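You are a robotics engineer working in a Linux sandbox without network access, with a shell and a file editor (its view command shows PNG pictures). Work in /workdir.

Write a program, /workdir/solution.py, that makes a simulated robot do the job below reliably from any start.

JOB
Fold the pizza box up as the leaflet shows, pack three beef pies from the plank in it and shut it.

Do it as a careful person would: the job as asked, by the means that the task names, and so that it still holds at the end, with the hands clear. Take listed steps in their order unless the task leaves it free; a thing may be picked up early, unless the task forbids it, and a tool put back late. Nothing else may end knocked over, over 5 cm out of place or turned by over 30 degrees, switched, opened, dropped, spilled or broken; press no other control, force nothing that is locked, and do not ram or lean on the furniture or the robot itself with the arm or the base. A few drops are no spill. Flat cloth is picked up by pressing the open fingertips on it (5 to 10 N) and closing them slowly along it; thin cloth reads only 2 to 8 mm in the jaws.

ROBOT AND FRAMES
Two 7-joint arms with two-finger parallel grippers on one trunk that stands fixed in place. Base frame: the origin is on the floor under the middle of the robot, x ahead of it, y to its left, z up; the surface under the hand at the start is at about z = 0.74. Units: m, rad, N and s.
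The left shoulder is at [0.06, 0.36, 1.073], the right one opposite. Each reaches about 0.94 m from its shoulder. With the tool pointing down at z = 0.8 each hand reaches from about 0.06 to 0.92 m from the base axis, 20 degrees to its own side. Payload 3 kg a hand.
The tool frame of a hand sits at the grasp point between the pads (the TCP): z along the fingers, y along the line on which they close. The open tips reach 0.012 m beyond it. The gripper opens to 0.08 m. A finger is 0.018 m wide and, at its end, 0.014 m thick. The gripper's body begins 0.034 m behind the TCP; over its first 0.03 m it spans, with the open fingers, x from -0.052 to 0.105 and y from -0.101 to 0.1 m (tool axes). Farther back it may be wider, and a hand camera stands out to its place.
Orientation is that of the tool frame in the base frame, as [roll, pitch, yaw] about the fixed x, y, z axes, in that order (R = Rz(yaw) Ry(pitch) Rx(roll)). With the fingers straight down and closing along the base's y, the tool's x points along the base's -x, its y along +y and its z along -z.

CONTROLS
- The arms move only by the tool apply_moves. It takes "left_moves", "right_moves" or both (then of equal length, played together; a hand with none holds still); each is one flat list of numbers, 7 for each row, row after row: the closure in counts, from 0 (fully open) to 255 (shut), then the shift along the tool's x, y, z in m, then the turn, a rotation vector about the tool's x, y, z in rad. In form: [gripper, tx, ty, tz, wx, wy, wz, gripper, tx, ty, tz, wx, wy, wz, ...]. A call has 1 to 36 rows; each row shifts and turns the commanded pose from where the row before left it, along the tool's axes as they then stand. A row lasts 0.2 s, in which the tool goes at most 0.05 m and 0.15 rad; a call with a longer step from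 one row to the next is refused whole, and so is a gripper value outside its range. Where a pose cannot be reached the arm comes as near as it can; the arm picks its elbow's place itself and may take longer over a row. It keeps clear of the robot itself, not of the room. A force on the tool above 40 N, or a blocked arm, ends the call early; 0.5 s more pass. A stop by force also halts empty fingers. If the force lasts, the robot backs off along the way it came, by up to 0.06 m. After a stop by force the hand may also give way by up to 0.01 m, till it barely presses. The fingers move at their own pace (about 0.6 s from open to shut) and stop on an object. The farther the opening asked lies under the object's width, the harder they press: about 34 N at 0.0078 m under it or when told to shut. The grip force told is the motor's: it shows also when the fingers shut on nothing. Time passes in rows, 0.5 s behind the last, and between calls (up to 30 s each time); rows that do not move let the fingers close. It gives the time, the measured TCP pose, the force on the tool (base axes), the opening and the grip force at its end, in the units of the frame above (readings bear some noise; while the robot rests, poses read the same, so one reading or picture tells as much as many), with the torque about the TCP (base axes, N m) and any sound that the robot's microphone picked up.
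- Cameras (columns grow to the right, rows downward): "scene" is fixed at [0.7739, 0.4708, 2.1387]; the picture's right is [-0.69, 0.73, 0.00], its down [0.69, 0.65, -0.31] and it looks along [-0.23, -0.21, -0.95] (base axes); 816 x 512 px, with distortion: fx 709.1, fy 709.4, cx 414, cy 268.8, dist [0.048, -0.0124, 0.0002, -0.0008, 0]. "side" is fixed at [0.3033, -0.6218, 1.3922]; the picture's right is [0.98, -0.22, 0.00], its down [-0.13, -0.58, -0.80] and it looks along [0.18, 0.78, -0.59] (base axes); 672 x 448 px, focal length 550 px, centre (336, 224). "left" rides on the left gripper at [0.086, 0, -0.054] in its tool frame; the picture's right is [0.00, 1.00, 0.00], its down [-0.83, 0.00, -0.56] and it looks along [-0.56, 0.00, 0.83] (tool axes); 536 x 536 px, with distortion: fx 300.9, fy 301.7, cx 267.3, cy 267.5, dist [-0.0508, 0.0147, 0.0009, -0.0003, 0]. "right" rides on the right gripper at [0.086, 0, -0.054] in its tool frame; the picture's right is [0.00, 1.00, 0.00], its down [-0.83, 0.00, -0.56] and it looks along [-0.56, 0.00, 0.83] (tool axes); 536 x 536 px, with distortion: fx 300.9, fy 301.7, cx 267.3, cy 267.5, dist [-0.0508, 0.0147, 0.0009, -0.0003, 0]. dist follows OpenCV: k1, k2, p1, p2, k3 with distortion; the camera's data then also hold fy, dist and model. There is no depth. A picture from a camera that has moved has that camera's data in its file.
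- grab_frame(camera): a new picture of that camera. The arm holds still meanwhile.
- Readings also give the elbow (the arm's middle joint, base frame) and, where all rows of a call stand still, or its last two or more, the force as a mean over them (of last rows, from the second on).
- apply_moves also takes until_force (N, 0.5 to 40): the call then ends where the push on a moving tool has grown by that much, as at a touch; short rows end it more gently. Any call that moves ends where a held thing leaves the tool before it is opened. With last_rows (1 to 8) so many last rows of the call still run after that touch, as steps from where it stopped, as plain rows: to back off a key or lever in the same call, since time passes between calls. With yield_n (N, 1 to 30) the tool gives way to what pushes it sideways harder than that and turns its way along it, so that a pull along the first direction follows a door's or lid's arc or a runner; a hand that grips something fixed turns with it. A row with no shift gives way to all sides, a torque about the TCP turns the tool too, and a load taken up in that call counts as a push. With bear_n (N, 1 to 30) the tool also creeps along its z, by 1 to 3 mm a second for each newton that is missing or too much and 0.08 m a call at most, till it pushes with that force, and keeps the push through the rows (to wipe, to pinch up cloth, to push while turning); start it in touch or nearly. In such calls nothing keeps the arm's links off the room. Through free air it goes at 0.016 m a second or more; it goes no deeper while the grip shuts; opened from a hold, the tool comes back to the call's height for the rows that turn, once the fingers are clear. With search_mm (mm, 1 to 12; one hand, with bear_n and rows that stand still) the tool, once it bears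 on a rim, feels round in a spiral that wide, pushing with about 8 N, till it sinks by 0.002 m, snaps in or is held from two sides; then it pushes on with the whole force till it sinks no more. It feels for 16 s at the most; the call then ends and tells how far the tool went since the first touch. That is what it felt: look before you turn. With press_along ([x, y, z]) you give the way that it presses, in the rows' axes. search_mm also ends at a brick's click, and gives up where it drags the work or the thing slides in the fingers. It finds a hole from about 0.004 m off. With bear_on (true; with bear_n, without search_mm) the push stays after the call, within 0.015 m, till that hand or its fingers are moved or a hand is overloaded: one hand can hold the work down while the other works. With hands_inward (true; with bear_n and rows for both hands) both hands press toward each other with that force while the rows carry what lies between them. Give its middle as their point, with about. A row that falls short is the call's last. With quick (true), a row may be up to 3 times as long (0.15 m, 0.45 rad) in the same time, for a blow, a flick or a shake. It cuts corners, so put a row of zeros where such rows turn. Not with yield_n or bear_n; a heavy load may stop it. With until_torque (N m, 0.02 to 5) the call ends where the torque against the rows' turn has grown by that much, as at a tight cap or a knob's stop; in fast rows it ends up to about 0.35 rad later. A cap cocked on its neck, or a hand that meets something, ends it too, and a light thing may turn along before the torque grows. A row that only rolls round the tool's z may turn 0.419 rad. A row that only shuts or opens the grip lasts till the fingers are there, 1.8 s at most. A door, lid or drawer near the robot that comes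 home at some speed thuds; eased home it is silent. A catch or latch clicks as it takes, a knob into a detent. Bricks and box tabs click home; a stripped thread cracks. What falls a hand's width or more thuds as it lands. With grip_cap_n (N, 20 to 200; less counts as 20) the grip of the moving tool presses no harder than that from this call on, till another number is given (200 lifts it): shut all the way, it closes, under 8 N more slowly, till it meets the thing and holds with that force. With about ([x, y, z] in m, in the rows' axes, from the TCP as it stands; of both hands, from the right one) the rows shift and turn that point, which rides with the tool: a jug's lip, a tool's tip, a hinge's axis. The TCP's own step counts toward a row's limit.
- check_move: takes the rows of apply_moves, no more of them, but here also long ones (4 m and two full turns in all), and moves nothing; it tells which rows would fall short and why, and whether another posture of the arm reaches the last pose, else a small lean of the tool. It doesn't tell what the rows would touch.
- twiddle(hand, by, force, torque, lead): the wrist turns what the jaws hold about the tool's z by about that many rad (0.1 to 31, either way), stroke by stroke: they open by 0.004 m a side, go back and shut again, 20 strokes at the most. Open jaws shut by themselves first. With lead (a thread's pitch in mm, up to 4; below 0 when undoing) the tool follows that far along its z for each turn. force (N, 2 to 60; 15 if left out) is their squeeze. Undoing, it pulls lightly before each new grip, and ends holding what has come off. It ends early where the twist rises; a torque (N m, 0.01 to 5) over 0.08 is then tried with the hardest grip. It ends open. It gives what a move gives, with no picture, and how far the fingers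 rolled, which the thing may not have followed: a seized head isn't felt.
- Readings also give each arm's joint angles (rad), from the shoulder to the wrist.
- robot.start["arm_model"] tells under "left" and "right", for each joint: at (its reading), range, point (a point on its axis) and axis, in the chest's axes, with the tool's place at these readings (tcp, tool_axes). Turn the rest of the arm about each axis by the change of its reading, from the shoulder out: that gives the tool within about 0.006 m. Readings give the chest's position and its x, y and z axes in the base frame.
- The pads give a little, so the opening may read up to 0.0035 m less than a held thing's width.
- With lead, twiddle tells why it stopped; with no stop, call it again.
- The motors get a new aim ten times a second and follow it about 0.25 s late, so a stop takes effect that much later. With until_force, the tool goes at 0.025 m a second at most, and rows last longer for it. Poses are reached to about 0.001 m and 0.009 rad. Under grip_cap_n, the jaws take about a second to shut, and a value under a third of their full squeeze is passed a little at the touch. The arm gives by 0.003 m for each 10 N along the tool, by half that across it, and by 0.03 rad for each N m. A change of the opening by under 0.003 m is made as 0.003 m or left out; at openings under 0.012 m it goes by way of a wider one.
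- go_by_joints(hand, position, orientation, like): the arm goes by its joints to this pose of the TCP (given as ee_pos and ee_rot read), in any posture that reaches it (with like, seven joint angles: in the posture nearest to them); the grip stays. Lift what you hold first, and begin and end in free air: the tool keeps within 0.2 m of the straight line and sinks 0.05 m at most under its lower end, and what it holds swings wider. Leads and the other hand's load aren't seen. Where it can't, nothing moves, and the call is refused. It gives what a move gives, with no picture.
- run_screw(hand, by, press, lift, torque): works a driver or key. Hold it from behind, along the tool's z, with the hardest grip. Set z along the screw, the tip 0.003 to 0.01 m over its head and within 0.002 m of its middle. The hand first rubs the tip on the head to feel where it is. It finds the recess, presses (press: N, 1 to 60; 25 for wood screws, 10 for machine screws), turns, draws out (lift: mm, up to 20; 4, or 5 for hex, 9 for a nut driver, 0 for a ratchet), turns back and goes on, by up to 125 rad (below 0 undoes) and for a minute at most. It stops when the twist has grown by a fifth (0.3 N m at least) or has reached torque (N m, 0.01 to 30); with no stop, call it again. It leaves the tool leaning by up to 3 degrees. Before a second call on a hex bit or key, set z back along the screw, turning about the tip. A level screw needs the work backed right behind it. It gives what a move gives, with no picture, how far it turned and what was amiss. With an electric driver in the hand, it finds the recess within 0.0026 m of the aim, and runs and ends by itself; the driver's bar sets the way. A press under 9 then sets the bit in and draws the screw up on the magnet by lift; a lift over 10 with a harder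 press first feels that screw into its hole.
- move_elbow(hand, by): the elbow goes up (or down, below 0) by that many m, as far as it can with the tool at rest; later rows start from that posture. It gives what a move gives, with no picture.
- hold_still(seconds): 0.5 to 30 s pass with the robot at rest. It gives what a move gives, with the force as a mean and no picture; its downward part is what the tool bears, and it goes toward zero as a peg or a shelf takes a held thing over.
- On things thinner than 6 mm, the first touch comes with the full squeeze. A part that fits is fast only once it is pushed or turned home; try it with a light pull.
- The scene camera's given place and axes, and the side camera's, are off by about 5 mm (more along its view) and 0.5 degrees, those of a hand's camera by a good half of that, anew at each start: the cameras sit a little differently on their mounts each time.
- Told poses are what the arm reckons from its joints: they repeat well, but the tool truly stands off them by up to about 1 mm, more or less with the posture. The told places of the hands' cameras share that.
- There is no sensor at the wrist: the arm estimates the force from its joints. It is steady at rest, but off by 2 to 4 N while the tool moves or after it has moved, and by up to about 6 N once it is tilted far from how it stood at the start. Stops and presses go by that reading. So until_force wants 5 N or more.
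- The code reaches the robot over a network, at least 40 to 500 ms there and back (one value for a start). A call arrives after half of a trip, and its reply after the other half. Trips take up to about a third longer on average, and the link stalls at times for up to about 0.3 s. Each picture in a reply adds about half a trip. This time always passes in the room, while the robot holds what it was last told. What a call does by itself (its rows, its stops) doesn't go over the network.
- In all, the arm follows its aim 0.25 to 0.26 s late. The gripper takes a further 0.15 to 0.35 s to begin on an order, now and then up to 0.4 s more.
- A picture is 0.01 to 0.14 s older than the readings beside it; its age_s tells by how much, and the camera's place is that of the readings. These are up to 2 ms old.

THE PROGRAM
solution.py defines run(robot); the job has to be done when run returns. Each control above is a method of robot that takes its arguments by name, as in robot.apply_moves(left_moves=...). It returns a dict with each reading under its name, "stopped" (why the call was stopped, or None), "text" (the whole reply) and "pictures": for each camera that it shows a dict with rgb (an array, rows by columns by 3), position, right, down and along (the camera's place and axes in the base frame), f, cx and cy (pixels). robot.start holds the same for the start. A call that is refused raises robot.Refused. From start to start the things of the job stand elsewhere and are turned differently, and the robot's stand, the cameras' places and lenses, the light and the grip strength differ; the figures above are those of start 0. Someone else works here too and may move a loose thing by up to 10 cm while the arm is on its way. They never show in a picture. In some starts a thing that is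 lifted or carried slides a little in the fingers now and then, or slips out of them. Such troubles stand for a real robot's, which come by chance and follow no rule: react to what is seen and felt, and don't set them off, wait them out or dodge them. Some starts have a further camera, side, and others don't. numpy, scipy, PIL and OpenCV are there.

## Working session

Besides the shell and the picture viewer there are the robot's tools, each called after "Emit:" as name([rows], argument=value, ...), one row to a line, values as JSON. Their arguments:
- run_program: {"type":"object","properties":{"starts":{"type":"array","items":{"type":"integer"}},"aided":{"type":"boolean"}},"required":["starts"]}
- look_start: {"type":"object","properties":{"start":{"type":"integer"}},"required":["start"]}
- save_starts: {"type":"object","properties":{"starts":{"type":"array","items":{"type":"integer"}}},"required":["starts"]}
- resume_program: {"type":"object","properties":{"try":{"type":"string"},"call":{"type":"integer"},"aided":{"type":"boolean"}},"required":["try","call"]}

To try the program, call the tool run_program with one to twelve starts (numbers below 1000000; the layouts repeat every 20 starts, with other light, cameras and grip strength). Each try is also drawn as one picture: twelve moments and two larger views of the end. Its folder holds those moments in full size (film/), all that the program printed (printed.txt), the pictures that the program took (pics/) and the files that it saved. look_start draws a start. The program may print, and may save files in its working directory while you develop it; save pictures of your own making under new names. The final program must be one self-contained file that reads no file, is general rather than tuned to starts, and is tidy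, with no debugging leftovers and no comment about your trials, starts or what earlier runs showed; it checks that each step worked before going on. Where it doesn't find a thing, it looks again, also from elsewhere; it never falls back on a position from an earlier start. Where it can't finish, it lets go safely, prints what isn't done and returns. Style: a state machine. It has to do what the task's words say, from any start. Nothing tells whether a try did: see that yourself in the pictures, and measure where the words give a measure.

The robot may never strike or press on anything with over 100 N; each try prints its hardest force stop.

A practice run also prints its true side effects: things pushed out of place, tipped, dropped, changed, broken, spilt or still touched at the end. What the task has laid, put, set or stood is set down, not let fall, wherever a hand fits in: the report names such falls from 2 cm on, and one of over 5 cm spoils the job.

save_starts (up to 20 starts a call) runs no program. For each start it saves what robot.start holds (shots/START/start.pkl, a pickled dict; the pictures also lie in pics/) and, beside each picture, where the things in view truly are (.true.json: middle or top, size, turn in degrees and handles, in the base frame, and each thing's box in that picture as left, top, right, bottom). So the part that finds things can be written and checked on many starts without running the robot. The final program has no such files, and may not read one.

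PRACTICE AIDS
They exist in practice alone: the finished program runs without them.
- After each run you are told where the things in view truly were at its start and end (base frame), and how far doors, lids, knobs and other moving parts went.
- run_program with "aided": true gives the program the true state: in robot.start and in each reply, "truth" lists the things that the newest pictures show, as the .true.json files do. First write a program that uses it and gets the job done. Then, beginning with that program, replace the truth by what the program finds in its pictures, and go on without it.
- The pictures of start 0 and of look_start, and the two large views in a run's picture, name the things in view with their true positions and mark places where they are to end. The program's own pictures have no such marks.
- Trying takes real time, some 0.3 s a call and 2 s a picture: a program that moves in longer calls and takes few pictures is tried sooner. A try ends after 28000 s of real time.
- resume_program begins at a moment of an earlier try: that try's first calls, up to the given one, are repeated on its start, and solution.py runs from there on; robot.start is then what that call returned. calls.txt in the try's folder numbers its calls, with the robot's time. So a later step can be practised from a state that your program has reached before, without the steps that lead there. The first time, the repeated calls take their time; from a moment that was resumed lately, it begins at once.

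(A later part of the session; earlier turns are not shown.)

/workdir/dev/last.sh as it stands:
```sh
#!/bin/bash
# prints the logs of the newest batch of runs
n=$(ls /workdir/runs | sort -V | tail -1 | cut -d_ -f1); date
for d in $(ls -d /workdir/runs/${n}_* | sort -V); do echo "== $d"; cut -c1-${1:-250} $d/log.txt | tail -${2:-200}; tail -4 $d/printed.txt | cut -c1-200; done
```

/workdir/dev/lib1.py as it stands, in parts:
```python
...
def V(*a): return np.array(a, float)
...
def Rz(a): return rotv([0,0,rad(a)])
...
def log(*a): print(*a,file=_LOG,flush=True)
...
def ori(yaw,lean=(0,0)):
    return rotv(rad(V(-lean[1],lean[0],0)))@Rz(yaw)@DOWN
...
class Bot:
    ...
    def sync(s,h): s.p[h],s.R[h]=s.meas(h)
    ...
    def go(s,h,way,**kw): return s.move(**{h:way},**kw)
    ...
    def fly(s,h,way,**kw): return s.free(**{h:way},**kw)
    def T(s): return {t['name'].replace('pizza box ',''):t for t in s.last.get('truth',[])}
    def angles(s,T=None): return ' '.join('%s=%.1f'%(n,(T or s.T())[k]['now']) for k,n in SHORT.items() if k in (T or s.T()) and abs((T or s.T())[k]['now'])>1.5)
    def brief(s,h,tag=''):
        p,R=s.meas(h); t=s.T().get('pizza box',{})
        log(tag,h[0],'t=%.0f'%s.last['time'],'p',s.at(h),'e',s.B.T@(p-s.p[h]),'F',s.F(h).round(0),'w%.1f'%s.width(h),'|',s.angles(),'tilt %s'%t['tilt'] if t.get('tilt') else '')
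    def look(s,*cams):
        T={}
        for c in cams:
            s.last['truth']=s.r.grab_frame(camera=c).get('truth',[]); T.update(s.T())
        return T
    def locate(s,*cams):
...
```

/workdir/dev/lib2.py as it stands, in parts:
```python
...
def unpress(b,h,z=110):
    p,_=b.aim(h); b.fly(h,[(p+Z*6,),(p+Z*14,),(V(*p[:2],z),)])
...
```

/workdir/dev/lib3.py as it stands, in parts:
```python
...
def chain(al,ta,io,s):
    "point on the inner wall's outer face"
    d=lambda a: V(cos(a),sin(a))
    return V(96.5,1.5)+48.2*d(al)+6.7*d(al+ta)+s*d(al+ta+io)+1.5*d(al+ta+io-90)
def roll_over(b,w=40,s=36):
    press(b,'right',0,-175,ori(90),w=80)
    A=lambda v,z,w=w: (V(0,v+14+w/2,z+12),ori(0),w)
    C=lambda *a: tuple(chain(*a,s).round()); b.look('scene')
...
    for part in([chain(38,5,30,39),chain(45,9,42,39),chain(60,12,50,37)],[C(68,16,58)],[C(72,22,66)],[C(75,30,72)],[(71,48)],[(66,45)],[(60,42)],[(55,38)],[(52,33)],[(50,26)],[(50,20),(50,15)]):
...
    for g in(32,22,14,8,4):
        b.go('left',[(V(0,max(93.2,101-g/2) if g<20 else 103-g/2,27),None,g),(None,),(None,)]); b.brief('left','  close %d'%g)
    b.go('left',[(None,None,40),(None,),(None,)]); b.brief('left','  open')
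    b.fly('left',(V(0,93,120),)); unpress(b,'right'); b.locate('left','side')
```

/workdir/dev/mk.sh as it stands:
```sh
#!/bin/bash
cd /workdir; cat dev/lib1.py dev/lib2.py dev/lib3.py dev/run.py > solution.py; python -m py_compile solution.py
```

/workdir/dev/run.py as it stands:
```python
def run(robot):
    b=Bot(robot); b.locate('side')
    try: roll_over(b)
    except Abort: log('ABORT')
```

```bash
cd /workdir; python - <<'E'
s=open('dev/lib3.py').read()
a=s.index('def roll_over')
s=s[:a]+'''def press_ears(b,h='right'):
    P=lambda z,w: (V(0,-93.2,z+12),ori(90),w)
    b.fly(h,[P(100,80),P(54,80)])
    way=[]
    for z,w in((47,80),(44,74),(41,68),(38,62),(34,62),(31,62)): way+=[P(z,w)]*3
    for part in (way[:9],way[9:]):
        b.go(h,part); b.brief(h,'ears')
def roll_over(b,w=40,s=37):
    b.look('scene'); press_ears(b); log(b.angles(b.look('left')),b.angles(b.look('side')))
    A=lambda v,z,w=w: (V(0,v+14+w/2,z+12),ori(0),w)
    C=lambda *a: tuple(chain(*a,s).round())
    b.fly('left',[A(165,100),A(160,chain(38,5,30,39)[1])])
    for part in([chain(38,5,30,39),chain(45,9,42,39),chain(60,12,50,37)],[C(73,16,58)],[C(82,22,66)],[C(88,30,72)],[(54,42)],[(52,36)],[(50,30)],[(50,24)],[(50,20),(50,15)]):
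        b.go('left',[A(*q) for q in part],step=8); b.brief('left','  roll %d %d'%tuple(part[-1]))
    for g in(32,22,14,8,4):
        b.go('left',[(V(0,max(93.2,101-g/2) if g<20 else 103-g/2,27),None,g),(None,),(None,)]); b.brief('left','  close %d'%g)
    b.go('left',[(None,None,40),(None,),(None,)]); b.brief('left','  open')
    b.fly('left',(V(0,93,120),)); unpress(b,'right'); b.locate('left','side')
'''
open('dev/lib3.py','w').write(s)
E
dev/mk.sh
```

```text
(no output)
```

Emit:
resume_program(try="029_start13", call=86, aided=true)

```text
start 13: the program ran to its end; ended at 185 s after 27 calls; force stops 0; side effects: pz box front is still touched; pz box inner is still touched; picture: runs/032_start13/film.png
truly, at the start (base frame, m): pizza box middle [0.462, -0.012, 0.741], turned -177.0 degrees; beef pie middle [0.536, 0.318, 0.766], turned -100.0 degrees; pizza box inside top [0.462, -0.014, 0.743], turned -177.0 degrees; beef pie middle [0.344, 0.354, 0.766], turned -20.0 degrees; beef pie middle [0.438, 0.324, 0.766], turned -60.0 degrees; plank middle [0.439, 0.33, 0.746], turned 80.0 degrees; pizza box right side middle [0.347, -0.018, 0.741], turned to 0.0 degrees (shut 90.0, open 0.0); pizza box back wall middle [0.468, -0.133, 0.741], turned to -0.0 degrees (shut 90.0, open 0.0); pizza box right back ear middle [0.353, -0.138, 0.741], turned to 0.0 degrees (shut 90.0, open 0.0); pizza box front wall middle [0.456, 0.108, 0.741], turned to -0.0 degrees (shut 90.0, open 0.0); pizza box right front ear middle [0.341, 0.104, 0.741], turned to -0.0 degrees (shut 90.0, open 0.0); pizza box left side middle [0.578, -0.007, 0.741], turned to 0.0 degrees (shut 90.0, open 0.0); pizza box wall top middle [0.455, 0.136, 0.741], turned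 to -0.0 degrees (shut 90.0, open 0.0); pizza box left back ear middle [0.584, -0.127, 0.741], turned to 0.0 degrees (shut 90.0, open 0.0); pizza box inner wall middle [0.453, 0.162, 0.741], turned to 0.0 degrees (shut 90.0, open 0.0); pizza box lid middle [0.474, -0.248, 0.741], turned to 0.0 degrees (shut 90.0, open 0.0)
truly, at the end (base frame, m): pizza box middle [0.465, 0.007, 0.786], turned -176.0 degrees; beef pie middle [0.536, 0.318, 0.766], turned -100.0 degrees; pizza box inside top [0.466, 0.005, 0.787], turned -176.0 degrees; beef pie middle [0.344, 0.354, 0.766], turned -20.0 degrees; beef pie middle [0.438, 0.324, 0.766], turned -60.0 degrees; pizza box inner wall middle [0.461, 0.075, 0.869], turned to 110.7 degrees (shut 90.0, open 0.0); pizza box front wall middle [0.46, 0.097, 0.848], turned to 65.9 degrees (shut 90.0, open 0.0); pizza box wall top middle [0.459, 0.097, 0.875], turned to 4.3 degrees (shut 90.0, open 0.0); pizza box right front ear middle [0.397, 0.079, 0.846], turned to 90.3 degrees (shut 90.0, open 0.0); pizza box left front ear middle [0.524, 0.088, 0.847], turned to 87.4 degrees (shut 90.0, open 0.0); pizza box back wall middle [0.473, -0.105, 0.746], turned to 16.1 degrees (shut 90.0, open 0.0); pizza box right back ear middle [0.405, -0.1, 0.77], turned to 72.4 degrees (shut 90.0, open 0.0); pizza box left back ear middle [0.539, -0.091, 0.771], turned to 72.7 degrees (shut 90.0, open 0.0); pizza box right side middle [0.373, -0.008, 0.808], turned to 86.5 degrees (shut 90.0, open 0.0); pizza box left side middle [0.559, 0.004, 0.809], turned to 86.5 degrees (shut 90.0, open 0.0); pizza box lid middle [0.48, -0.221, 0.742], turned to 6.3 degrees (shut 90.0, open 0.0)
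truly, parts that move: pizza box right side turns from 90 (shut) to 0 (open) degrees: 0 at the start, 0 to 90.9 on the way, 86.5 at the end; pizza box back wall turns from 90 (shut) to 0 (open) degrees: -0 at the start, -0 to 21.7 on the way, 16.1 at the end; pizza box right back ear turns from 90 (shut) to 0 (open) degrees: 0 at the start, 0 to 93.2 on the way, 72.4 at the end; pizza box front wall turns from 90 (shut) to 0 (open) degrees: -0 at the start, -0 to 90.6 on the way, 65.9 at the end; pizza box right front ear turns from 90 (shut) to 0 (open) degrees: -0 at the start, -0 to 90.7 on the way, 90.3 at the end; pizza box left side turns from 90 (shut) to 0 (open) degrees: 0 at the start, 0 to 91.1 on the way, 86.5 at the end; pizza box wall top turns from 90 (shut) to 0 (open) degrees: -0 at the start, -0 to 17.4 on the way, 4.3 at the end; pizza box left back ear turns from 90 (shut) to 0 (open) degrees: 0 at the start, 0 to 94 on the way, 72.7 at the end
```

```bash
cd /workdir; dev/last.sh 200
```

```text
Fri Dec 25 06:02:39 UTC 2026
== /workdir/runs/032_start13
box [465.7 -15.8] 3.2 fFe=90.7 nFe=90.7 fBe=91.0 nBe=90.7 front=38.1 top=4.7 inner=30.2
ears r t=160 p [  0.6 -92.6  58.1] e [0.6 0.6 5.1] F [-3. -0. 14.] w66.2 | far=81.8 near=82.3 fFe=90.7 nFe=90.7 fBe=91.9 nBe=91.3 front=38.0 top=4.7 inner=30.2 
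ears r t=162 p [  0.7 -91.5  52.4] e [0.7 1.7 9.4] F [-5. -0. 24.] w57.6 | far=87.2 near=88.5 fFe=90.7 nFe=90.7 fBe=93.1 nBe=92.5 front=38.0 top=4.7 inner=30.2 
far=87.2 near=88.5 fFe=90.7 nFe=90.7 fBe=93.1 nBe=92.5 front=38.0 top=4.7 inner=30.2 far=87.2 near=88.5 fFe=90.7 nFe=90.7 fBe=93.2 nBe=92.5 front=38.0 top=4.7 inner=30.2
  roll 104 81 l t=166 p [ -0.4 138.3  94.8] e [-0.4 -0.   1. ] F [-1. -1.  2.] w38.9 | far=87.3 near=88.6 fFe=90.7 nFe=90.7 fBe=93.9 nBe=93.1 front=63.5 top=9.4 inner=44.5 
  roll 80 76 l t=168 p [ -0.4 113.5  89.9] e [-0.4 -0.5  1.9] F [-2. -2.  1.] w38.9 | far=87.3 near=88.6 fFe=90.7 nFe=90.7 fBe=94.0 nBe=93.2 front=77.5 top=12.6 inner=51.9 
  roll 65 64 l t=169 p [-0.5 98.8 78.2] e [-0.5 -0.2  2.2] F [-2. -3.  2.] w38.9 | far=87.4 near=88.8 fFe=90.7 nFe=90.7 fBe=94.0 nBe=93.1 front=85.4 top=15.1 inner=64.3 
  roll 58 51 l t=170 p [-0.6 91.8 66.1] e [-0.6 -0.2  3.1] F [-2. -2.  5.] w38.9 | far=87.4 near=88.8 fFe=90.7 nFe=90.7 fBe=93.9 nBe=93.1 front=90.6 top=17.4 inner=80.4 
  roll 54 42 l t=171 p [-0.8 87.8 56.6] e [-0.8 -0.2  2.6] F [-1. -1.  4.] w38.9 | far=87.4 near=88.8 fFe=90.7 nFe=90.7 fBe=93.9 nBe=93.1 front=90.5 top=16.4 inner=99.5 
  roll 52 36 l t=171 p [-0.7 85.  50.4] e [-0.7 -1.   2.4] F [-1. -2.  1.] w38.9 | far=87.5 near=88.8 fFe=90.7 nFe=90.7 fBe=93.8 nBe=93.1 front=90.5 top=15.3 inner=108.5 
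  roll 50 30 l t=172 p [-1.2 83.2 44.3] e [-1.2 -0.8  2.3] F [-2. -2.  1.] w39.1 | far=87.5 near=88.9 fFe=90.7 nFe=90.7 fBe=93.8 nBe=93.0 front=89.0 top=14.3 inner=115.8 
  roll 50 24 l t=173 p [-1.5 82.8 38.6] e [-1.5 -1.2  2.6] F [-2. -2.  2.] w39.1 | far=87.6 near=88.9 fFe=89.4 nFe=90.6 fBe=93.8 nBe=93.0 front=87.4 top=13.5 inner=122.2 
  roll 50 15 l t=174 p [-1.2 81.9 29. ] e [-1.2 -2.1  2. ] F [-2. -4.  1.] w39.6 | far=87.9 near=88.9 fFe=89.3 nFe=89.4 fBe=93.8 nBe=93.0 front=86.6 top=12.0 inner=122.1 
  close 32 l t=175 p [-1.2 83.2 27.5] e [-1.2 -3.8  0.5] F [ -1. -10.  -0.] w35.0 | far=88.2 near=88.9 fFe=89.3 nFe=89.4 fBe=91.9 nBe=91.3 front=87.3 top=10.6 inner=126.2 
  close 22 l t=176 p [-0.6 90.7 27.5] e [-0.6 -1.3  0.5] F [-3. -4. -1.] w26.6 | far=89.3 near=89.4 fFe=89.7 nFe=89.8 fBe=84.0 nBe=84.6 front=90.3 top=11.5 inner=138.4 back=1.7 tilt 2
  close 14 l t=177 p [-0.8 91.8 26.8] e [-0.8 -2.2 -0.2] F [-2. -5. -1.] w24.7 | far=89.4 near=89.6 fFe=89.8 nFe=89.9 fBe=83.6 nBe=84.2 front=90.4 top=14.8 inner=137.6 back=1.6 tilt 2
  close 8 l t=178 p [-0.7 95.8 27. ] e [-0.7 -1.2  0. ] F [-3. -4. -1.] w24.7 | far=89.5 near=89.6 fFe=89.8 nFe=89.9 fBe=79.0 nBe=79.8 front=90.4 top=14.9 inner=137.6 back=1.6 tilt 2
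  close 4 l t=180 p [-0.3 97.7 26.8] e [-0.3 -1.3 -0.2] F [-3. -5. -0.] w24.7 | far=89.6 near=89.7 fFe=89.9 nFe=89.9 fBe=76.5 nBe=77.4 front=90.4 top=14.9 inner=137.7 back=1.7 tilt 2
  open l t=181 p [-0.4 97.1 28.8] e [-0.4 -1.9  1.8] F [-2. -4.  1.] w40.1 | far=91.1 near=90.9 fFe=89.5 nFe=89.4 fBe=73.8 nBe=74.9 front=85.8 top=8.9 inner=126.1 
box [465.4   7.4] 3.5 far=86.5 near=86.5 fFe=87.4 nFe=90.3 fBe=72.7 nBe=72.4 front=65.9 top=4.3 inner=110.7 back=16.1 lid=6.3
```

```bash
cd /workdir; tail -22 runs/032_start13/calls.txt | tr '\n' ';'
cat > dev/run.py <<'E'
def run(robot):
    b=Bot(robot); 
    for h in b.w: b.w[h]=round(b.w[h])
    b.c=V(465.7,-15.8,740); b.B=Rz(3.2)
    b.look('side')
    try:
        for g,z in((34,30),(28,27),(22,24),(18,20),(15,16),(15,12),(12,8),(12,5),(7,5),(7,3.5)):
            b.go('left',[(V(0,max(93.2,98.5-g/2),z+12),ori(0),g),(None,),(None,)]); b.brief('left','  close %d %d'%(g,z))
            x=[l for l in b.last['text'].split('\n') if 'sound' in l or 'click' in l]
            if x: log(x)
        b.go('left',[(None,None,30),(None,),(None,)]); b.brief('left','  open')
        b.fly('left',(V(0,93,120),)); b.sync('right'); unpress(b,'right'); b.locate('left','side')
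    except Abort: log('ABORT')
E
dev/mk.sh
```

```text
92 162.4 s grab_frame;93 162.4 s grab_frame;94 163.9 s apply_moves;95 166.1 s apply_moves;96 167.6 s apply_moves;97 168.7 s apply_moves;98 169.7 s apply_moves;99 170.7 s apply_moves;100 171.4 s apply_moves;101 172.2 s apply_moves;102 172.9 s apply_moves;103 173.9 s apply_moves;104 175.0 s apply_moves;105 176.2 s apply_moves;106 177.4 s apply_moves;107 178.5 s apply_moves;108 179.7 s apply_moves;109 181.2 s apply_moves;110 183.2 s apply_moves;111 184.5 s apply_moves;112 184.6 s grab_frame;113 184.7 s grab_frame;
```

Emit:
resume_program(try="032_start13", call=101, aided=true)

```text
start 13: the program ran to its end; ended at 191 s after 16 calls; force stops 0; side effects: none; picture: runs/033_start13/film.png
truly, at the start (base frame, m): pizza box middle [0.462, -0.012, 0.741], turned -177.0 degrees; beef pie middle [0.536, 0.318, 0.766], turned -100.0 degrees; pizza box inside top [0.462, -0.014, 0.743], turned -177.0 degrees; beef pie middle [0.344, 0.354, 0.766], turned -20.0 degrees; beef pie middle [0.438, 0.324, 0.766], turned -60.0 degrees; plank middle [0.439, 0.33, 0.746], turned 80.0 degrees; pizza box right side middle [0.347, -0.018, 0.741], turned to 0.0 degrees (shut 90.0, open 0.0); pizza box back wall middle [0.468, -0.133, 0.741], turned to -0.0 degrees (shut 90.0, open 0.0); pizza box right back ear middle [0.353, -0.138, 0.741], turned to 0.0 degrees (shut 90.0, open 0.0); pizza box front wall middle [0.456, 0.108, 0.741], turned to -0.0 degrees (shut 90.0, open 0.0); pizza box right front ear middle [0.341, 0.104, 0.741], turned to -0.0 degrees (shut 90.0, open 0.0); pizza box left side middle [0.578, -0.007, 0.741], turned to 0.0 degrees (shut 90.0, open 0.0); pizza box wall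 top middle [0.455, 0.136, 0.741], turned to -0.0 degrees (shut 90.0, open 0.0); pizza box left back ear middle [0.584, -0.127, 0.741], turned to 0.0 degrees (shut 90.0, open 0.0); pizza box inner wall middle [0.453, 0.162, 0.741], turned to 0.0 degrees (shut 90.0, open 0.0); pizza box lid middle [0.474, -0.248, 0.741], turned to 0.0 degrees (shut 90.0, open 0.0)
truly, at the end (base frame, m): pizza box middle [0.466, -0.011, 0.741], turned -177.0 degrees; beef pie middle [0.536, 0.318, 0.766], turned -100.0 degrees; pizza box inside top [0.466, -0.012, 0.743], turned -177.0 degrees; beef pie middle [0.344, 0.354, 0.766], turned -20.0 degrees; beef pie middle [0.438, 0.324, 0.766], turned -60.0 degrees; pizza box inner wall middle [0.46, 0.095, 0.795], turned to 76.1 degrees (shut 90.0, open 0.0); pizza box wall top middle [0.458, 0.116, 0.783], turned to 29.1 degrees (shut 90.0, open 0.0); pizza box right back ear middle [0.402, -0.11, 0.77], turned to 84.5 degrees (shut 90.0, open 0.0); pizza box left back ear middle [0.541, -0.102, 0.77], turned to 84.5 degrees (shut 90.0, open 0.0); pizza box front wall middle [0.459, 0.101, 0.761], turned to 52.1 degrees (shut 90.0, open 0.0); pizza box back wall middle [0.473, -0.131, 0.742], turned to 0.0 degrees (shut 90.0, open 0.0); pizza box left front ear middle [0.527, 0.087, 0.771], turned to 89.0 degrees (shut 90.0, open 0.0); pizza box right front ear middle [0.393, 0.079, 0.77], turned to 89.5 degrees (shut 90.0, open 0.0); pizza box right side middle [0.37, -0.016, 0.765], turned to 79.9 degrees (shut 90.0, open 0.0); pizza box left side middle [0.562, -0.005, 0.765], turned to 79.1 degrees (shut 90.0, open 0.0); pizza box lid middle [0.479, -0.246, 0.742], turned to -0.0 degrees (shut 90.0, open 0.0)
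truly, parts that move: pizza box right side turns from 90 (shut) to 0 (open) degrees: 0 at the start, 0 to 89.7 on the way, 79.9 at the end; pizza box back wall turns from 90 (shut) to 0 (open) degrees: -0 at the start, -0 to 4 on the way, 0 at the end; pizza box right back ear turns from 90 (shut) to 0 (open) degrees: 0 at the start, 0 to 93.2 on the way, 84.5 at the end; pizza box front wall turns from 90 (shut) to 0 (open) degrees: -0 at the start, -0 to 90.6 on the way, 52.1 at the end; pizza box right front ear turns from 90 (shut) to 0 (open) degrees: -0 at the start, -0 to 90.7 on the way, 89.5 at the end; pizza box left side turns from 90 (shut) to 0 (open) degrees: 0 at the start, 0 to 89.4 on the way, 79.1 at the end; pizza box wall top turns from 90 (shut) to 0 (open) degrees: -0 at the start, -0 to 56.8 on the way, 29.1 at the end; pizza box left back ear turns from 90 (shut) to 0 (open) degrees: 0 at the start, 0 to 94 on the way, 84.5 at the end
```

```bash
cd /workdir; dev/last.sh 200
```

```text
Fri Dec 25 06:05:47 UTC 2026
== /workdir/runs/033_start13
  close 34 30 l t=173 p [ 0.3 90.4 42. ] e [ 0.3 -2.8  0. ] F [-2. -6. -0.] w35.0 | far=88.3 near=88.9 fFe=89.4 nFe=89.8 fBe=91.8 nBe=91.1 front=87.9 top=13.5 inner=126.2 
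  close 28 27 l t=175 p [ 0.2 91.2 38.6] e [ 0.2 -2.  -0.4] F [-1. -5.  2.] w28.8 | far=88.6 near=88.9 fFe=89.6 nFe=89.6 fBe=91.5 nBe=90.8 front=90.0 top=13.3 inner=135.1 
  close 22 24 l t=176 p [ 0.8 90.8 37.2] e [ 0.8 -2.4  1.2] F [-1. -6.  5.] w22.6 | far=88.8 near=89.0 fFe=89.8 nFe=89.9 fBe=89.6 nBe=89.2 front=90.5 top=16.6 inner=135.5 
  close 18 20 l t=177 p [ 0.7 90.8 34.2] e [ 0.7 -2.4  2.2] F [ 0. -5.  7.] w19.7 | far=88.9 near=89.2 fFe=89.9 nFe=89.9 fBe=89.2 nBe=88.9 front=90.5 top=22.9 inner=133.6 
  close 15 16 l t=179 p [ 1.  92.4 31. ] e [ 1.  -0.8  3. ] F [-2. -1. 12.] w16.6 | far=89.2 near=89.5 fFe=89.9 nFe=89.9 fBe=88.8 nBe=88.6 front=90.5 top=35.4 inner=129.1 
  close 15 12 l t=180 p [ 1.1 92.5 26.7] e [ 1.1 -0.7  2.7] F [-1. -2. 10.] w16.3 | far=89.2 near=89.5 fFe=89.9 nFe=89.9 fBe=88.7 nBe=88.5 front=90.5 top=39.2 inner=127.7 
  close 12 8 l t=181 p [ 0.8 93.3 23. ] e [0.8 0.1 3. ] F [-3.  2. 13.] w14.4 | far=89.3 near=89.6 fFe=90.0 nFe=90.0 fBe=88.6 nBe=88.4 front=90.6 top=44.0 inner=126.2 
  close 12 5 l t=182 p [ 0.9 93.6 20.8] e [0.9 0.4 3.8] F [-1.  2. 14.] w13.9 | far=89.3 near=89.6 fFe=90.0 nFe=90.0 fBe=88.6 nBe=88.4 front=90.5 top=47.4 inner=124.5 
  close 7 5 l t=184 p [ 1.  95.4 19.9] e [1.  0.4 2.9] F [-0.  2. 12.] w10.1 | far=89.4 near=89.7 fFe=90.0 nFe=90.0 fBe=88.5 nBe=88.4 front=90.6 top=55.4 inner=121.9 
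  close 7 3 l t=185 p [ 1.  95.5 19.8] e [1.  0.5 4.3] F [-2.  4. 17.] w10.1 | far=89.4 near=89.7 fFe=90.0 nFe=90.0 fBe=88.5 nBe=88.4 front=90.5 top=56.8 inner=121.0 
  open l t=188 p [ 0.6 95.  20.8] e [0.6 0.  5.3] F [-2. -4.  2.] w30.7 | far=88.8 near=89.3 fFe=89.6 nFe=89.6 fBe=88.5 nBe=88.4 front=89.4 top=45.8 inner=117.2 
box [465.6 -10.6] 3.3 far=79.1 near=79.9 fFe=89.0 nFe=89.5 fBe=84.5 nBe=84.5 front=52.1 top=29.1 inner=76.1
```

```bash
cd /workdir; sed -i 's/((34,30),(28,27),(22,24),(18,20),(15,16),(15,12),(12,8),(12,5),(7,5),(7,3.5))/((34,30),(28,27),(22,24),(18,20),(15,16),(12,8),(12,2),(12,-1),(12,-4),(9,-4),(9,-6),(6,-6))/' dev/run.py; dev/mk.sh
```

```text
(no output)
```

Emit:
resume_program(try="032_start13", call=101, aided=true)

```text
start 13: the program ran to its end; ended at 193 s after 18 calls; force stops 0; side effects: none; picture: runs/034_start13/film.png
truly, at the start (base frame, m): pizza box middle [0.462, -0.012, 0.741], turned -177.0 degrees; beef pie middle [0.536, 0.318, 0.766], turned -100.0 degrees; pizza box inside top [0.462, -0.014, 0.743], turned -177.0 degrees; beef pie middle [0.344, 0.354, 0.766], turned -20.0 degrees; beef pie middle [0.438, 0.324, 0.766], turned -60.0 degrees; plank middle [0.439, 0.33, 0.746], turned 80.0 degrees; pizza box right side middle [0.347, -0.018, 0.741], turned to 0.0 degrees (shut 90.0, open 0.0); pizza box back wall middle [0.468, -0.133, 0.741], turned to -0.0 degrees (shut 90.0, open 0.0); pizza box right back ear middle [0.353, -0.138, 0.741], turned to 0.0 degrees (shut 90.0, open 0.0); pizza box front wall middle [0.456, 0.108, 0.741], turned to -0.0 degrees (shut 90.0, open 0.0); pizza box right front ear middle [0.341, 0.104, 0.741], turned to -0.0 degrees (shut 90.0, open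 0.0); pizza box left side middle [0.578, -0.007, 0.741], turned to 0.0 degrees (shut 90.0, open 0.0); pizza box wall top middle [0.455, 0.136, 0.741], turned to -0.0 degrees (shut 90.0, open 0.0); pizza box left back ear middle [0.584, -0.127, 0.741], turned to 0.0 degrees (shut 90.0, open 0.0); pizza box inner wall middle [0.453, 0.162, 0.741], turned to 0.0 degrees (shut 90.0, open 0.0); pizza box lid middle [0.474, -0.248, 0.741], turned to 0.0 degrees (shut 90.0, open 0.0)
truly, at the end (base frame, m): pizza box middle [0.465, -0.014, 0.741], turned -177.0 degrees; beef pie middle [0.536, 0.318, 0.766], turned -100.0 degrees; pizza box inside top [0.465, -0.015, 0.743], turned -177.0 degrees; beef pie middle [0.344, 0.354, 0.766], turned -20.0 degrees; beef pie middle [0.438, 0.324, 0.766], turned -60.0 degrees; pizza box inner wall middle [0.459, 0.09, 0.794], turned to 76.3 degrees (shut 90.0, open 0.0); pizza box wall top middle [0.457, 0.113, 0.783], turned to 32.6 degrees (shut 90.0, open 0.0); pizza box left back ear middle [0.54, -0.103, 0.77], turned to 88.4 degrees (shut 90.0, open 0.0); pizza box right back ear middle [0.402, -0.112, 0.77], turned to 88.5 degrees (shut 90.0, open 0.0); pizza box front wall middle [0.458, 0.098, 0.761], turned to 52.1 degrees (shut 90.0, open 0.0); pizza box back wall middle [0.472, -0.134, 0.742], turned to 0.0 degrees (shut 90.0, open 0.0); pizza box left front ear middle [0.526, 0.084, 0.771], turned to 88.7 degrees (shut 90.0, open 0.0); pizza box right front ear middle [0.392, 0.076, 0.77], turned to 89.5 degrees (shut 90.0, open 0.0); pizza box left side middle [0.561, -0.008, 0.765], turned to 79.1 degrees (shut 90.0, open 0.0); pizza box right side middle [0.369, -0.019, 0.765], turned to 79.9 degrees (shut 90.0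, open 0.0); pizza box lid middle [0.479, -0.25, 0.742], turned to -0.0 degrees (shut 90.0, open 0.0)
truly, parts that move: pizza box right side turns from 90 (shut) to 0 (open) degrees: 0 at the start, 0 to 89.6 on the way, 79.9 at the end; pizza box back wall turns from 90 (shut) to 0 (open) degrees: -0 at the start, -0 to 1.7 on the way, 0 at the end; pizza box right back ear turns from 90 (shut) to 0 (open) degrees: 0 at the start, 0 to 93 on the way, 88.5 at the end; pizza box front wall turns from 90 (shut) to 0 (open) degrees: -0 at the start, -0 to 90.6 on the way, 52.1 at the end; pizza box right front ear turns from 90 (shut) to 0 (open) degrees: -0 at the start, -0 to 90.7 on the way, 89.5 at the end; pizza box left side turns from 90 (shut) to 0 (open) degrees: 0 at the start, 0 to 89.3 on the way, 79.1 at the end; pizza box wall top turns from 90 (shut) to 0 (open) degrees: -0 at the start, -0 to 60.6 on the way, 32.6 at the end; pizza box left back ear turns from 90 (shut) to 0 (open) degrees: 0 at the start, 0 to 93.8 on the way, 88.4 at the end
```

```bash
cd /workdir; dev/last.sh 200
```

```text
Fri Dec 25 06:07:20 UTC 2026
== /workdir/runs/034_start13
  close 34 30 l t=173 p [-0.1 90.7 42. ] e [-0.1 -2.5  0. ] F [-1. -7. -0.] w35.3 | far=88.6 near=89.0 fFe=89.4 nFe=89.5 fBe=93.6 nBe=92.8 front=88.2 top=13.2 inner=128.4 
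  close 28 27 l t=175 p [-0.1 91.1 39.1] e [-0.1 -2.1  0.1] F [-3. -5.  2.] w29.0 | far=88.8 near=89.0 fFe=89.6 nFe=89.7 fBe=93.3 nBe=92.6 front=90.2 top=13.6 inner=135.8 
  close 22 24 l t=176 p [ 0.  90.2 37.1] e [ 0.  -3.   1.1] F [-1. -5.  6.] w22.8 | far=88.9 near=89.1 fFe=89.8 nFe=89.9 fBe=91.5 nBe=91.0 front=90.5 top=16.9 inner=135.7 
  close 18 20 l t=177 p [ 0.6 90.  34.5] e [ 0.6 -3.2  2.5] F [-1. -6. 10.] w19.2 | far=89.1 near=89.3 fFe=89.9 nFe=89.9 fBe=90.9 nBe=90.5 front=90.5 top=24.1 inner=133.3 
  close 15 16 l t=178 p [ 0.8 91.2 32. ] e [ 0.8 -2.   4. ] F [-1. -4. 12.] w17.0 | far=89.2 near=89.5 fFe=89.9 nFe=89.9 fBe=90.6 nBe=90.3 front=90.5 top=32.2 inner=130.5 
  close 12 8 l t=179 p [ 1.6 92.6 24. ] e [ 1.6 -0.6  4. ] F [-0. -2. 13.] w14.2 | far=89.3 near=89.6 fFe=90.0 nFe=90.0 fBe=90.5 nBe=90.1 front=90.6 top=44.8 inner=126.1 
  close 12 2 l t=180 p [ 1.4 92.7 20.3] e [ 1.4 -0.5  6.3] F [-3.  1. 20.] w13.4 | far=89.3 near=89.6 fFe=90.0 nFe=90.0 fBe=90.4 nBe=90.1 front=90.5 top=49.0 inner=123.6 
  close 12 -1 l t=182 p [ 1.6 92.7 20.1] e [ 1.6 -0.5  9.1] F [-5.  2. 27.] w13.4 | far=89.3 near=89.6 fFe=90.0 nFe=90.0 fBe=90.3 nBe=90.0 front=90.5 top=50.1 inner=122.8 
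  close 12 -4 l t=183 p [ 1.6 92.7 20. ] e [ 1.6 -0.5 12. ] F [-7.  3. 33.] w13.7 | far=89.0 near=89.1 fFe=89.9 nFe=89.9 fBe=90.3 nBe=90.0 front=90.4 top=51.7 inner=121.4 
  close 9 -4 l t=185 p [ 2.1 93.2 19.7] e [ 2.1 -0.8 11.7] F [-5.  2. 29.] w12.0 | far=88.5 near=89.0 fFe=89.9 nFe=89.9 fBe=90.4 nBe=90.1 front=90.4 top=55.6 inner=120.0 
  close 9 -6 l t=186 p [ 2.3 93.3 19.5] e [ 2.3 -0.7 13.5] F [-7.  4. 35.] w12.0 | far=88.5 near=88.9 fFe=89.7 nFe=89.7 fBe=90.4 nBe=90.1 front=90.2 top=58.9 inner=116.9 
  close 6 -6 l t=187 p [ 2.3 94.4 19.3] e [ 2.3 -1.1 13.3] F [-6.  4. 38.] w9.4 | far=88.5 near=88.9 fFe=89.9 nFe=89.9 fBe=90.4 nBe=90.2 front=90.4 top=60.6 inner=118.5 
  open l t=190 p [ 1.8 94.3 20.6] e [ 1.8 -1.2 14.6] F [-1. -3.  2.] w30.5 | far=88.5 near=89.2 fFe=89.6 nFe=89.6 fBe=90.5 nBe=90.3 front=89.3 top=50.3 inner=114.2 
box [465.  -13.6] 3.5 far=79.1 near=79.9 fFe=88.7 nFe=89.5 fBe=88.4 nBe=88.5 front=52.1 top=32.6 inner=76.3
```

```bash
cd /workdir; tail -12 runs/034_start13/calls.txt | tr '\n' ';'
cat > dev/run.py <<'E'
def run(robot):
    b=Bot(robot); b.c=V(465.7,-15.8,740); b.B=Rz(3.2)
    log(robot.start['text'])
    for c in('left','right','side'): b.look(c)
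    log(b.T()['inner wall'],b.T()['wall top'],b.T()['front wall'])
E
dev/mk.sh
```

```text
108 179.2 s apply_moves;109 180.4 s apply_moves;110 181.5 s apply_moves;111 182.7 s apply_moves;112 185.0 s apply_moves;113 186.1 s apply_moves;114 187.3 s apply_moves;115 190.2 s apply_moves;116 191.4 s apply_moves;117 193.2 s apply_moves;118 193.3 s grab_frame;119 193.4 s grab_frame;
```

Emit:
resume_program(try="034_start13", call=113, aided=true)

```text
start 13: the program ran to its end; ended at 186 s after 3 calls; force stops 0; side effects: pz box front is still touched; pz box inner is still touched; pz box right back ear is still touched; pz box left back ear is still touched; pz box roll is still touched; picture: runs/035_start13/film.png
truly, at the start (base frame, m): pizza box middle [0.462, -0.012, 0.741], turned -177.0 degrees; beef pie middle [0.536, 0.318, 0.766], turned -100.0 degrees; pizza box inside top [0.462, -0.014, 0.743], turned -177.0 degrees; beef pie middle [0.344, 0.354, 0.766], turned -20.0 degrees; beef pie middle [0.438, 0.324, 0.766], turned -60.0 degrees; plank middle [0.439, 0.33, 0.746], turned 80.0 degrees; pizza box right side middle [0.347, -0.018, 0.741], turned to 0.0 degrees (shut 90.0, open 0.0); pizza box back wall middle [0.468, -0.133, 0.741], turned to -0.0 degrees (shut 90.0, open 0.0); pizza box right back ear middle [0.353, -0.138, 0.741], turned to 0.0 degrees (shut 90.0, open 0.0); pizza box front wall middle [0.456, 0.108, 0.741], turned to -0.0 degrees (shut 90.0, open 0.0); pizza box right front ear middle [0.341, 0.104, 0.741], turned to -0.0 degrees (shut 90.0, open 0.0); pizza box left side middle [0.578, -0.007, 0.741], turned to 0.0 degrees (shut 90.0, open 0.0); pizza box wall top middle [0.455, 0.136, 0.741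], turned to -0.0 degrees (shut 90.0, open 0.0); pizza box left back ear middle [0.584, -0.127, 0.741], turned to 0.0 degrees (shut 90.0, open 0.0); pizza box inner wall middle [0.453, 0.162, 0.741], turned to 0.0 degrees (shut 90.0, open 0.0); pizza box lid middle [0.474, -0.248, 0.741], turned to 0.0 degrees (shut 90.0, open 0.0)
truly, at the end (base frame, m): pizza box middle [0.466, -0.014, 0.741], turned -177.0 degrees; beef pie middle [0.536, 0.318, 0.766], turned -100.0 degrees; pizza box inside top [0.466, -0.016, 0.743], turned -177.0 degrees; beef pie middle [0.344, 0.354, 0.766], turned -20.0 degrees; beef pie middle [0.438, 0.324, 0.766], turned -60.0 degrees; pizza box front wall middle [0.46, 0.082, 0.766], turned to 90.1 degrees (shut 90.0, open 0.0); pizza box inner wall middle [0.461, 0.075, 0.769], turned to 116.2 degrees (shut 90.0, open 0.0); pizza box wall top middle [0.461, 0.079, 0.791], turned to 59.7 degrees (shut 90.0, open 0.0); pizza box back wall middle [0.473, -0.135, 0.742], turned to 0.2 degrees (shut 90.0, open 0.0); pizza box left front ear middle [0.523, 0.083, 0.766], turned to 89.7 degrees (shut 90.0, open 0.0); pizza box right front ear middle [0.398, 0.076, 0.766], turned to 89.7 degrees (shut 90.0, open 0.0); pizza box left back ear middle [0.536, -0.103, 0.766], turned to 90.4 degrees (shut 90.0, open 0.0); pizza box right back ear middle [0.407, -0.111, 0.766], turned to 90.1 degrees (shut 90.0, open 0.0); pizza box left side middle [0.558, -0.009, 0.766], turned to 88.5 degrees (shut 90.0, open 0.0); pizza box right side middle [0.374, -0.019, 0.766], turned to 88.9 degrees (shut 90.0, open 0.0); pizza box lid middle [0.48, -0.25, 0.742], turned to -0.2 degrees (shut 90.0, open 0.0)
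truly, parts that move: pizza box right side turns from 90 (shut) to 0 (open) degrees: 0 at the start, 0 to 89.6 on the way, 88.9 at the end; pizza box back wall turns from 90 (shut) to 0 (open) degrees: -0 at the start, -0 to 0.3 on the way, 0.2 at the end; pizza box right back ear turns from 90 (shut) to 0 (open) degrees: 0 at the start, 0 to 93 on the way, 90.1 at the end; pizza box front wall turns from 90 (shut) to 0 (open) degrees: -0 at the start, -0 to 90.6 on the way, 90.1 at the end; pizza box right front ear turns from 90 (shut) to 0 (open) degrees: -0 at the start, -0 to 90.7 on the way, 89.7 at the end; pizza box left side turns from 90 (shut) to 0 (open) degrees: 0 at the start, 0 to 89.3 on the way, 88.5 at the end; pizza box wall top turns from 90 (shut) to 0 (open) degrees: -0 at the start, -0 to 59.7 on the way, 59.7 at the end; pizza box left back ear turns from 90 (shut) to 0 (open) degrees: 0 at the start, 0 to 93.8 on the way, 90.4 at the end
```

```bash
cd /workdir; dev/last.sh 900; ls runs/035_start13/pics; cat dev/mont.py
```

```text
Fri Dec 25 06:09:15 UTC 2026
== /workdir/runs/035_start13
time: 186.1
left_ee_pos: [0.4628, 0.0776, 0.7596]
left_ee_rot: [3.133, 0.01, -3.086]
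left_contact_force: [-7.0, 3.5, 35.3]
left_mean force: [-7.82, 3.94, 37.34]
left_ft_torque: [0.83, -0.5, -0.09]
left_grip_width: 0.012
left_gripper_force: 11.2
left_joint angles: [0.136, 0.541, 0.386, 2.342, -0.639, 0.353, 1.136]
left_elbow: [0.282, 0.2979, 1.304]
right_ee_pos: [0.4727, -0.1077, 0.7922]
right_ee_rot: [-3.126, 0.002, -1.517]
right_contact_force: [-1.7, -0.2, 22.4]
right_mean force: [-1.56, -0.23, 22.31]
right_ft_torque: [0.0, -0.15, 0.1]
right_grip_width: 0.0576
right_gripper_force: 0.1
right_joint angles: [0.326, 0.389, 0.185, 2.435, -0.239, 0.318, -0.899]
right_elbow: [0.24, -0.2831, 1.3341]
left joints allow a turn about the tool's z of: [5.061, -1.92]
chest position: [-0.0011, 0.0001, 1.0731]
chest axes: [[1.0, 0.0, 0.0011], [0.0, 1.0, -0.0001], [-0.0011, 0.0001, 1.0]]
{'name': 'pizza box inner wall', 'centre': [0.461, 0.075, 0.769], 'handles': [[0.461, 0.074, 0.754]], 'moves': 'turns', 'axis': [1.0, 0.06, 0.0], 'pivot': [0.461, 0.076, 0.793], 'now': 116.3, 'shut_open': [90.0, 0.0]} {'name': 'pizza box wall top', 'centre': [0.461, 0.079, 0.791], 'moves': 'turns', 'axis': [1.0, 0.06, 0.0], 'pivot': [0.46, 0.082, 0.789], 'now': 59.5, 'shut_open': [90.0, 0.0]} {'name': 'pizza box front wall', 'centre': [0.46, 0.082, 0.766], 'moves': 'turns', 'axis': [1.0, 0.06, 0.0], 'pivot': [0.46, 0.082, 0.741], 'now': 90.1, 'shut_open': [90.0, 0.0]}
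145_left.json
145_left.png
146_right.json
146_right.png
147_side.json
147_side.png
import sys,glob
from PIL import Image, ImageDraw
def mont(fs,out,cols=3,scale=1.0):
    ims=[Image.open(f).convert('RGB') for f in fs]
    ims=[i.resize((int(i.width*scale),int(i.height*scale)),Image.LANCZOS) for i in ims]
    w=max(i.width for i in ims);h=max(i.height for i in ims)
    W=Image.new('RGB',(w*min(cols,len(ims)),h*((len(ims)+cols-1)//cols)))
    for k,(i,f) in enumerate(zip(ims,fs)):
        ImageDraw.Draw(i).text((3,3),f.split('/')[-1],fill=(255,255,0))
        W.paste(i,((k%cols)*w,(k//cols)*h))
    W.save(out)
if __name__=='__main__':
    mont(sys.argv[4:],sys.argv[1],int(sys.argv[2]),float(sys.argv[3]))
```

```bash
cd /workdir; python - <<'E'
from PIL import Image
d='runs/035_start13/pics/'
a=Image.open(d+'145_left.png').crop((130,170,410,450)).resize((700,700),Image.LANCZOS)
b=Image.open(d+'146_right.png').crop((100,330,440,536)).resize((850,515),Image.LANCZOS)
c=Image.open(d+'147_side.png')
W=Image.new('RGB',(1550,970)); W.paste(a,(0,0)); W.paste(b,(700,0)); W.paste(c,(700,520)); W.save('pics/m.png')
E
```

```text
(no output)
```

View /workdir/pics/m.png

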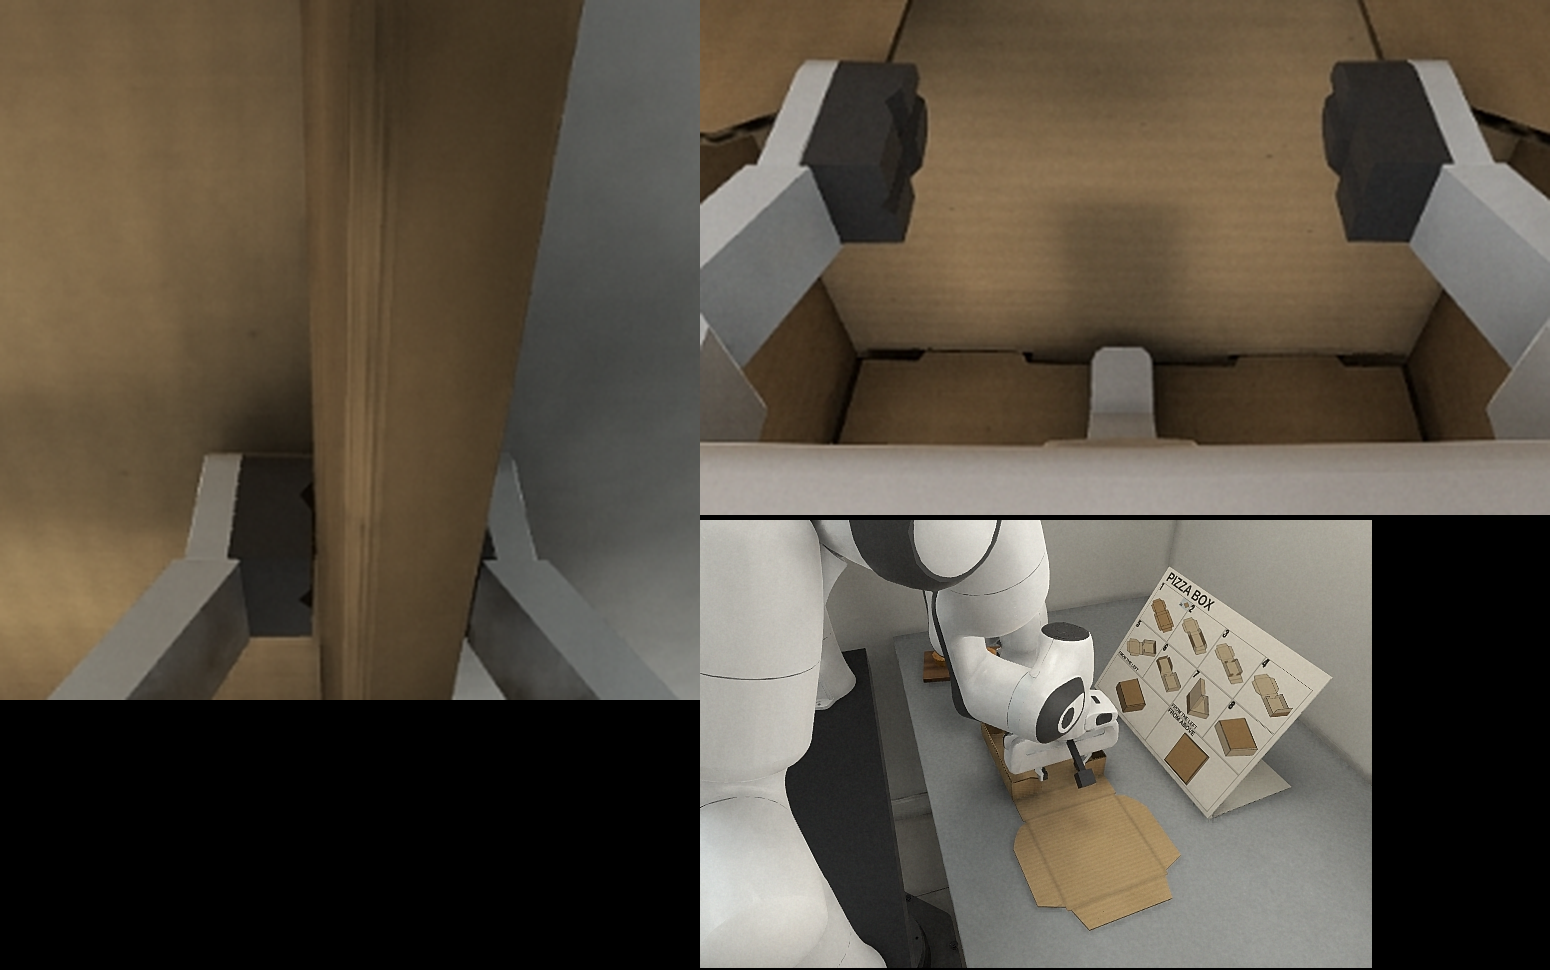

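```bash
cd /workdir; python - <<'E'
s=open('dev/lib3.py').read()
a=s.index('def roll_over')
s=s[:a]+'''def roll_over(b,w=25,s=30):
    A=lambda v,z,w=w: (V(0,v+14+w/2,z+12),ori(0),w)
    C=lambda *a: tuple(chain(*a,s).round())
    b.fly('left',[A(165,100),A(160,C(38,5,30)[1])])
    for part in([C(38,5,30),C(45,9,42),C(60,12,50)],[C(80,15,56)],[(62,58)],[(59,50)],[(59,44)],[(59,38)],[(59,32)],[(60,26)]):
        b.go('left',[A(*q) for q in part],step=8); b.brief('left','  roll %d %d'%tuple(part[-1]))
    for g,z in((20,22),(16,18),(12,14),(9,10),(6,8),(6,4)):
        b.go('left',[(V(0,max(93.2,98-g/2),z+12),ori(0),g),(None,),(None,)]); b.brief('left','  close %d %d'%(g,z))
    b.go('left',[(None,None,30),(None,),(None,)]); b.brief('left','  open')
    b.fly('left',(V(0,93,120),)); b.sync('right'); unpress(b,'right'); b.locate('left','side')
'''
open('dev/lib3.py','w').write(s)
E
cat > dev/run.py <<'E'
def run(robot):
    b=Bot(robot); b.c=V(465.7,-15.8,740); b.B=Rz(3.2); b.look('side')
    try: roll_over(b)
    except Abort: log('ABORT')
E
dev/mk.sh; sed -n 86,94p runs/032_start13/calls.txt | tr '\n' ';'
```

```text
86 156.1 s apply_moves;87 156.1 s grab_frame;88 156.2 s grab_frame;89 157.6 s apply_moves;90 159.9 s apply_moves;91 162.3 s apply_moves;92 162.4 s grab_frame;93 162.4 s grab_frame;94 163.9 s apply_moves;
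```

Emit:
resume_program(try="032_start13", call=91, aided=true)

```text
start 13: the program ran to its end; ended at 179 s after 15 calls; force stops 1, the hardest at 40 N; side effects: pz box front is still touched; pz box inner is still touched; pz box right back ear is still touched; pz box left back ear is still touched; picture: runs/036_start13/film.png
truly, at the start (base frame, m): pizza box middle [0.462, -0.012, 0.741], turned -177.0 degrees; beef pie middle [0.536, 0.318, 0.766], turned -100.0 degrees; pizza box inside top [0.462, -0.014, 0.743], turned -177.0 degrees; beef pie middle [0.344, 0.354, 0.766], turned -20.0 degrees; beef pie middle [0.438, 0.324, 0.766], turned -60.0 degrees; plank middle [0.439, 0.33, 0.746], turned 80.0 degrees; pizza box right side middle [0.347, -0.018, 0.741], turned to 0.0 degrees (shut 90.0, open 0.0); pizza box back wall middle [0.468, -0.133, 0.741], turned to -0.0 degrees (shut 90.0, open 0.0); pizza box right back ear middle [0.353, -0.138, 0.741], turned to 0.0 degrees (shut 90.0, open 0.0); pizza box front wall middle [0.456, 0.108, 0.741], turned to -0.0 degrees (shut 90.0, open 0.0); pizza box right front ear middle [0.341, 0.104, 0.741], turned to -0.0 degrees (shut 90.0, open 0.0); pizza box left side middle [0.578, -0.007, 0.741], turned to 0.0 degrees (shut 90.0, open 0.0); pizza box wall top middle [0.455, 0.136, 0.741], turned to -0.0 degrees (shut 90.0, open 0.0); pizza box left back ear middle [0.584, -0.127, 0.741], turned to 0.0 degrees (shut 90.0, open 0.0); pizza box inner wall middle [0.453, 0.162, 0.741], turned to 0.0 degrees (shut 90.0, open 0.0); pizza box lid middle [0.474, -0.248, 0.741], turned to 0.0 degrees (shut 90.0, open 0.0)
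truly, at the end (base frame, m): pizza box middle [0.466, -0.016, 0.741], turned -177.0 degrees; beef pie middle [0.536, 0.318, 0.766], turned -100.0 degrees; pizza box inside top [0.466, -0.017, 0.743], turned -177.0 degrees; beef pie middle [0.344, 0.354, 0.766], turned -20.0 degrees; beef pie middle [0.438, 0.324, 0.766], turned -60.0 degrees; pizza box inner wall middle [0.46, 0.074, 0.768], turned to 107.3 degrees (shut 90.0, open 0.0); pizza box front wall middle [0.46, 0.081, 0.766], turned to 89.8 degrees (shut 90.0, open 0.0); pizza box wall top middle [0.46, 0.077, 0.791], turned to 72.9 degrees (shut 90.0, open 0.0); pizza box back wall middle [0.473, -0.136, 0.741], turned to 0.1 degrees (shut 90.0, open 0.0); pizza box left front ear middle [0.523, 0.081, 0.766], turned to 89.6 degrees (shut 90.0, open 0.0); pizza box right front ear middle [0.398, 0.074, 0.766], turned to 89.6 degrees (shut 90.0, open 0.0); pizza box left back ear middle [0.536, -0.103, 0.766], turned to 93.3 degrees (shut 90.0, open 0.0); pizza box right back ear middle [0.406, -0.111, 0.766], turned to 93.2 degrees (shut 90.0, open 0.0); pizza box left side middle [0.558, -0.01, 0.766], turned to 88.8 degrees (shut 90.0, open 0.0); pizza box right side middle [0.374, -0.021, 0.766], turned to 89.1 degrees (shut 90.0, open 0.0); pizza box lid middle [0.48, -0.252, 0.742], turned to -0.0 degrees (shut 90.0, open 0.0)
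truly, parts that move: pizza box right side turns from 90 (shut) to 0 (open) degrees: 0 at the start, 0 to 89.1 on the way, 89.1 at the end; pizza box back wall turns from 90 (shut) to 0 (open) degrees: -0 at the start, -0 to 0.2 on the way, 0.1 at the end; pizza box right back ear turns from 90 (shut) to 0 (open) degrees: 0 at the start, 0 to 93.2 on the way, 93.2 at the end; pizza box front wall turns from 90 (shut) to 0 (open) degrees: -0 at the start, -0 to 90.6 on the way, 89.8 at the end; pizza box right front ear turns from 90 (shut) to 0 (open) degrees: -0 at the start, -0 to 91.8 on the way, 89.6 at the end; pizza box left side turns from 90 (shut) to 0 (open) degrees: 0 at the start, 0 to 88.8 on the way, 88.8 at the end; pizza box wall top turns from 90 (shut) to 0 (open) degrees: -0 at the start, -0 to 81.1 on the way, 72.9 at the end; pizza box left back ear turns from 90 (shut) to 0 (open) degrees: 0 at the start, 0 to 93.9 on the way, 93.3 at the end
```

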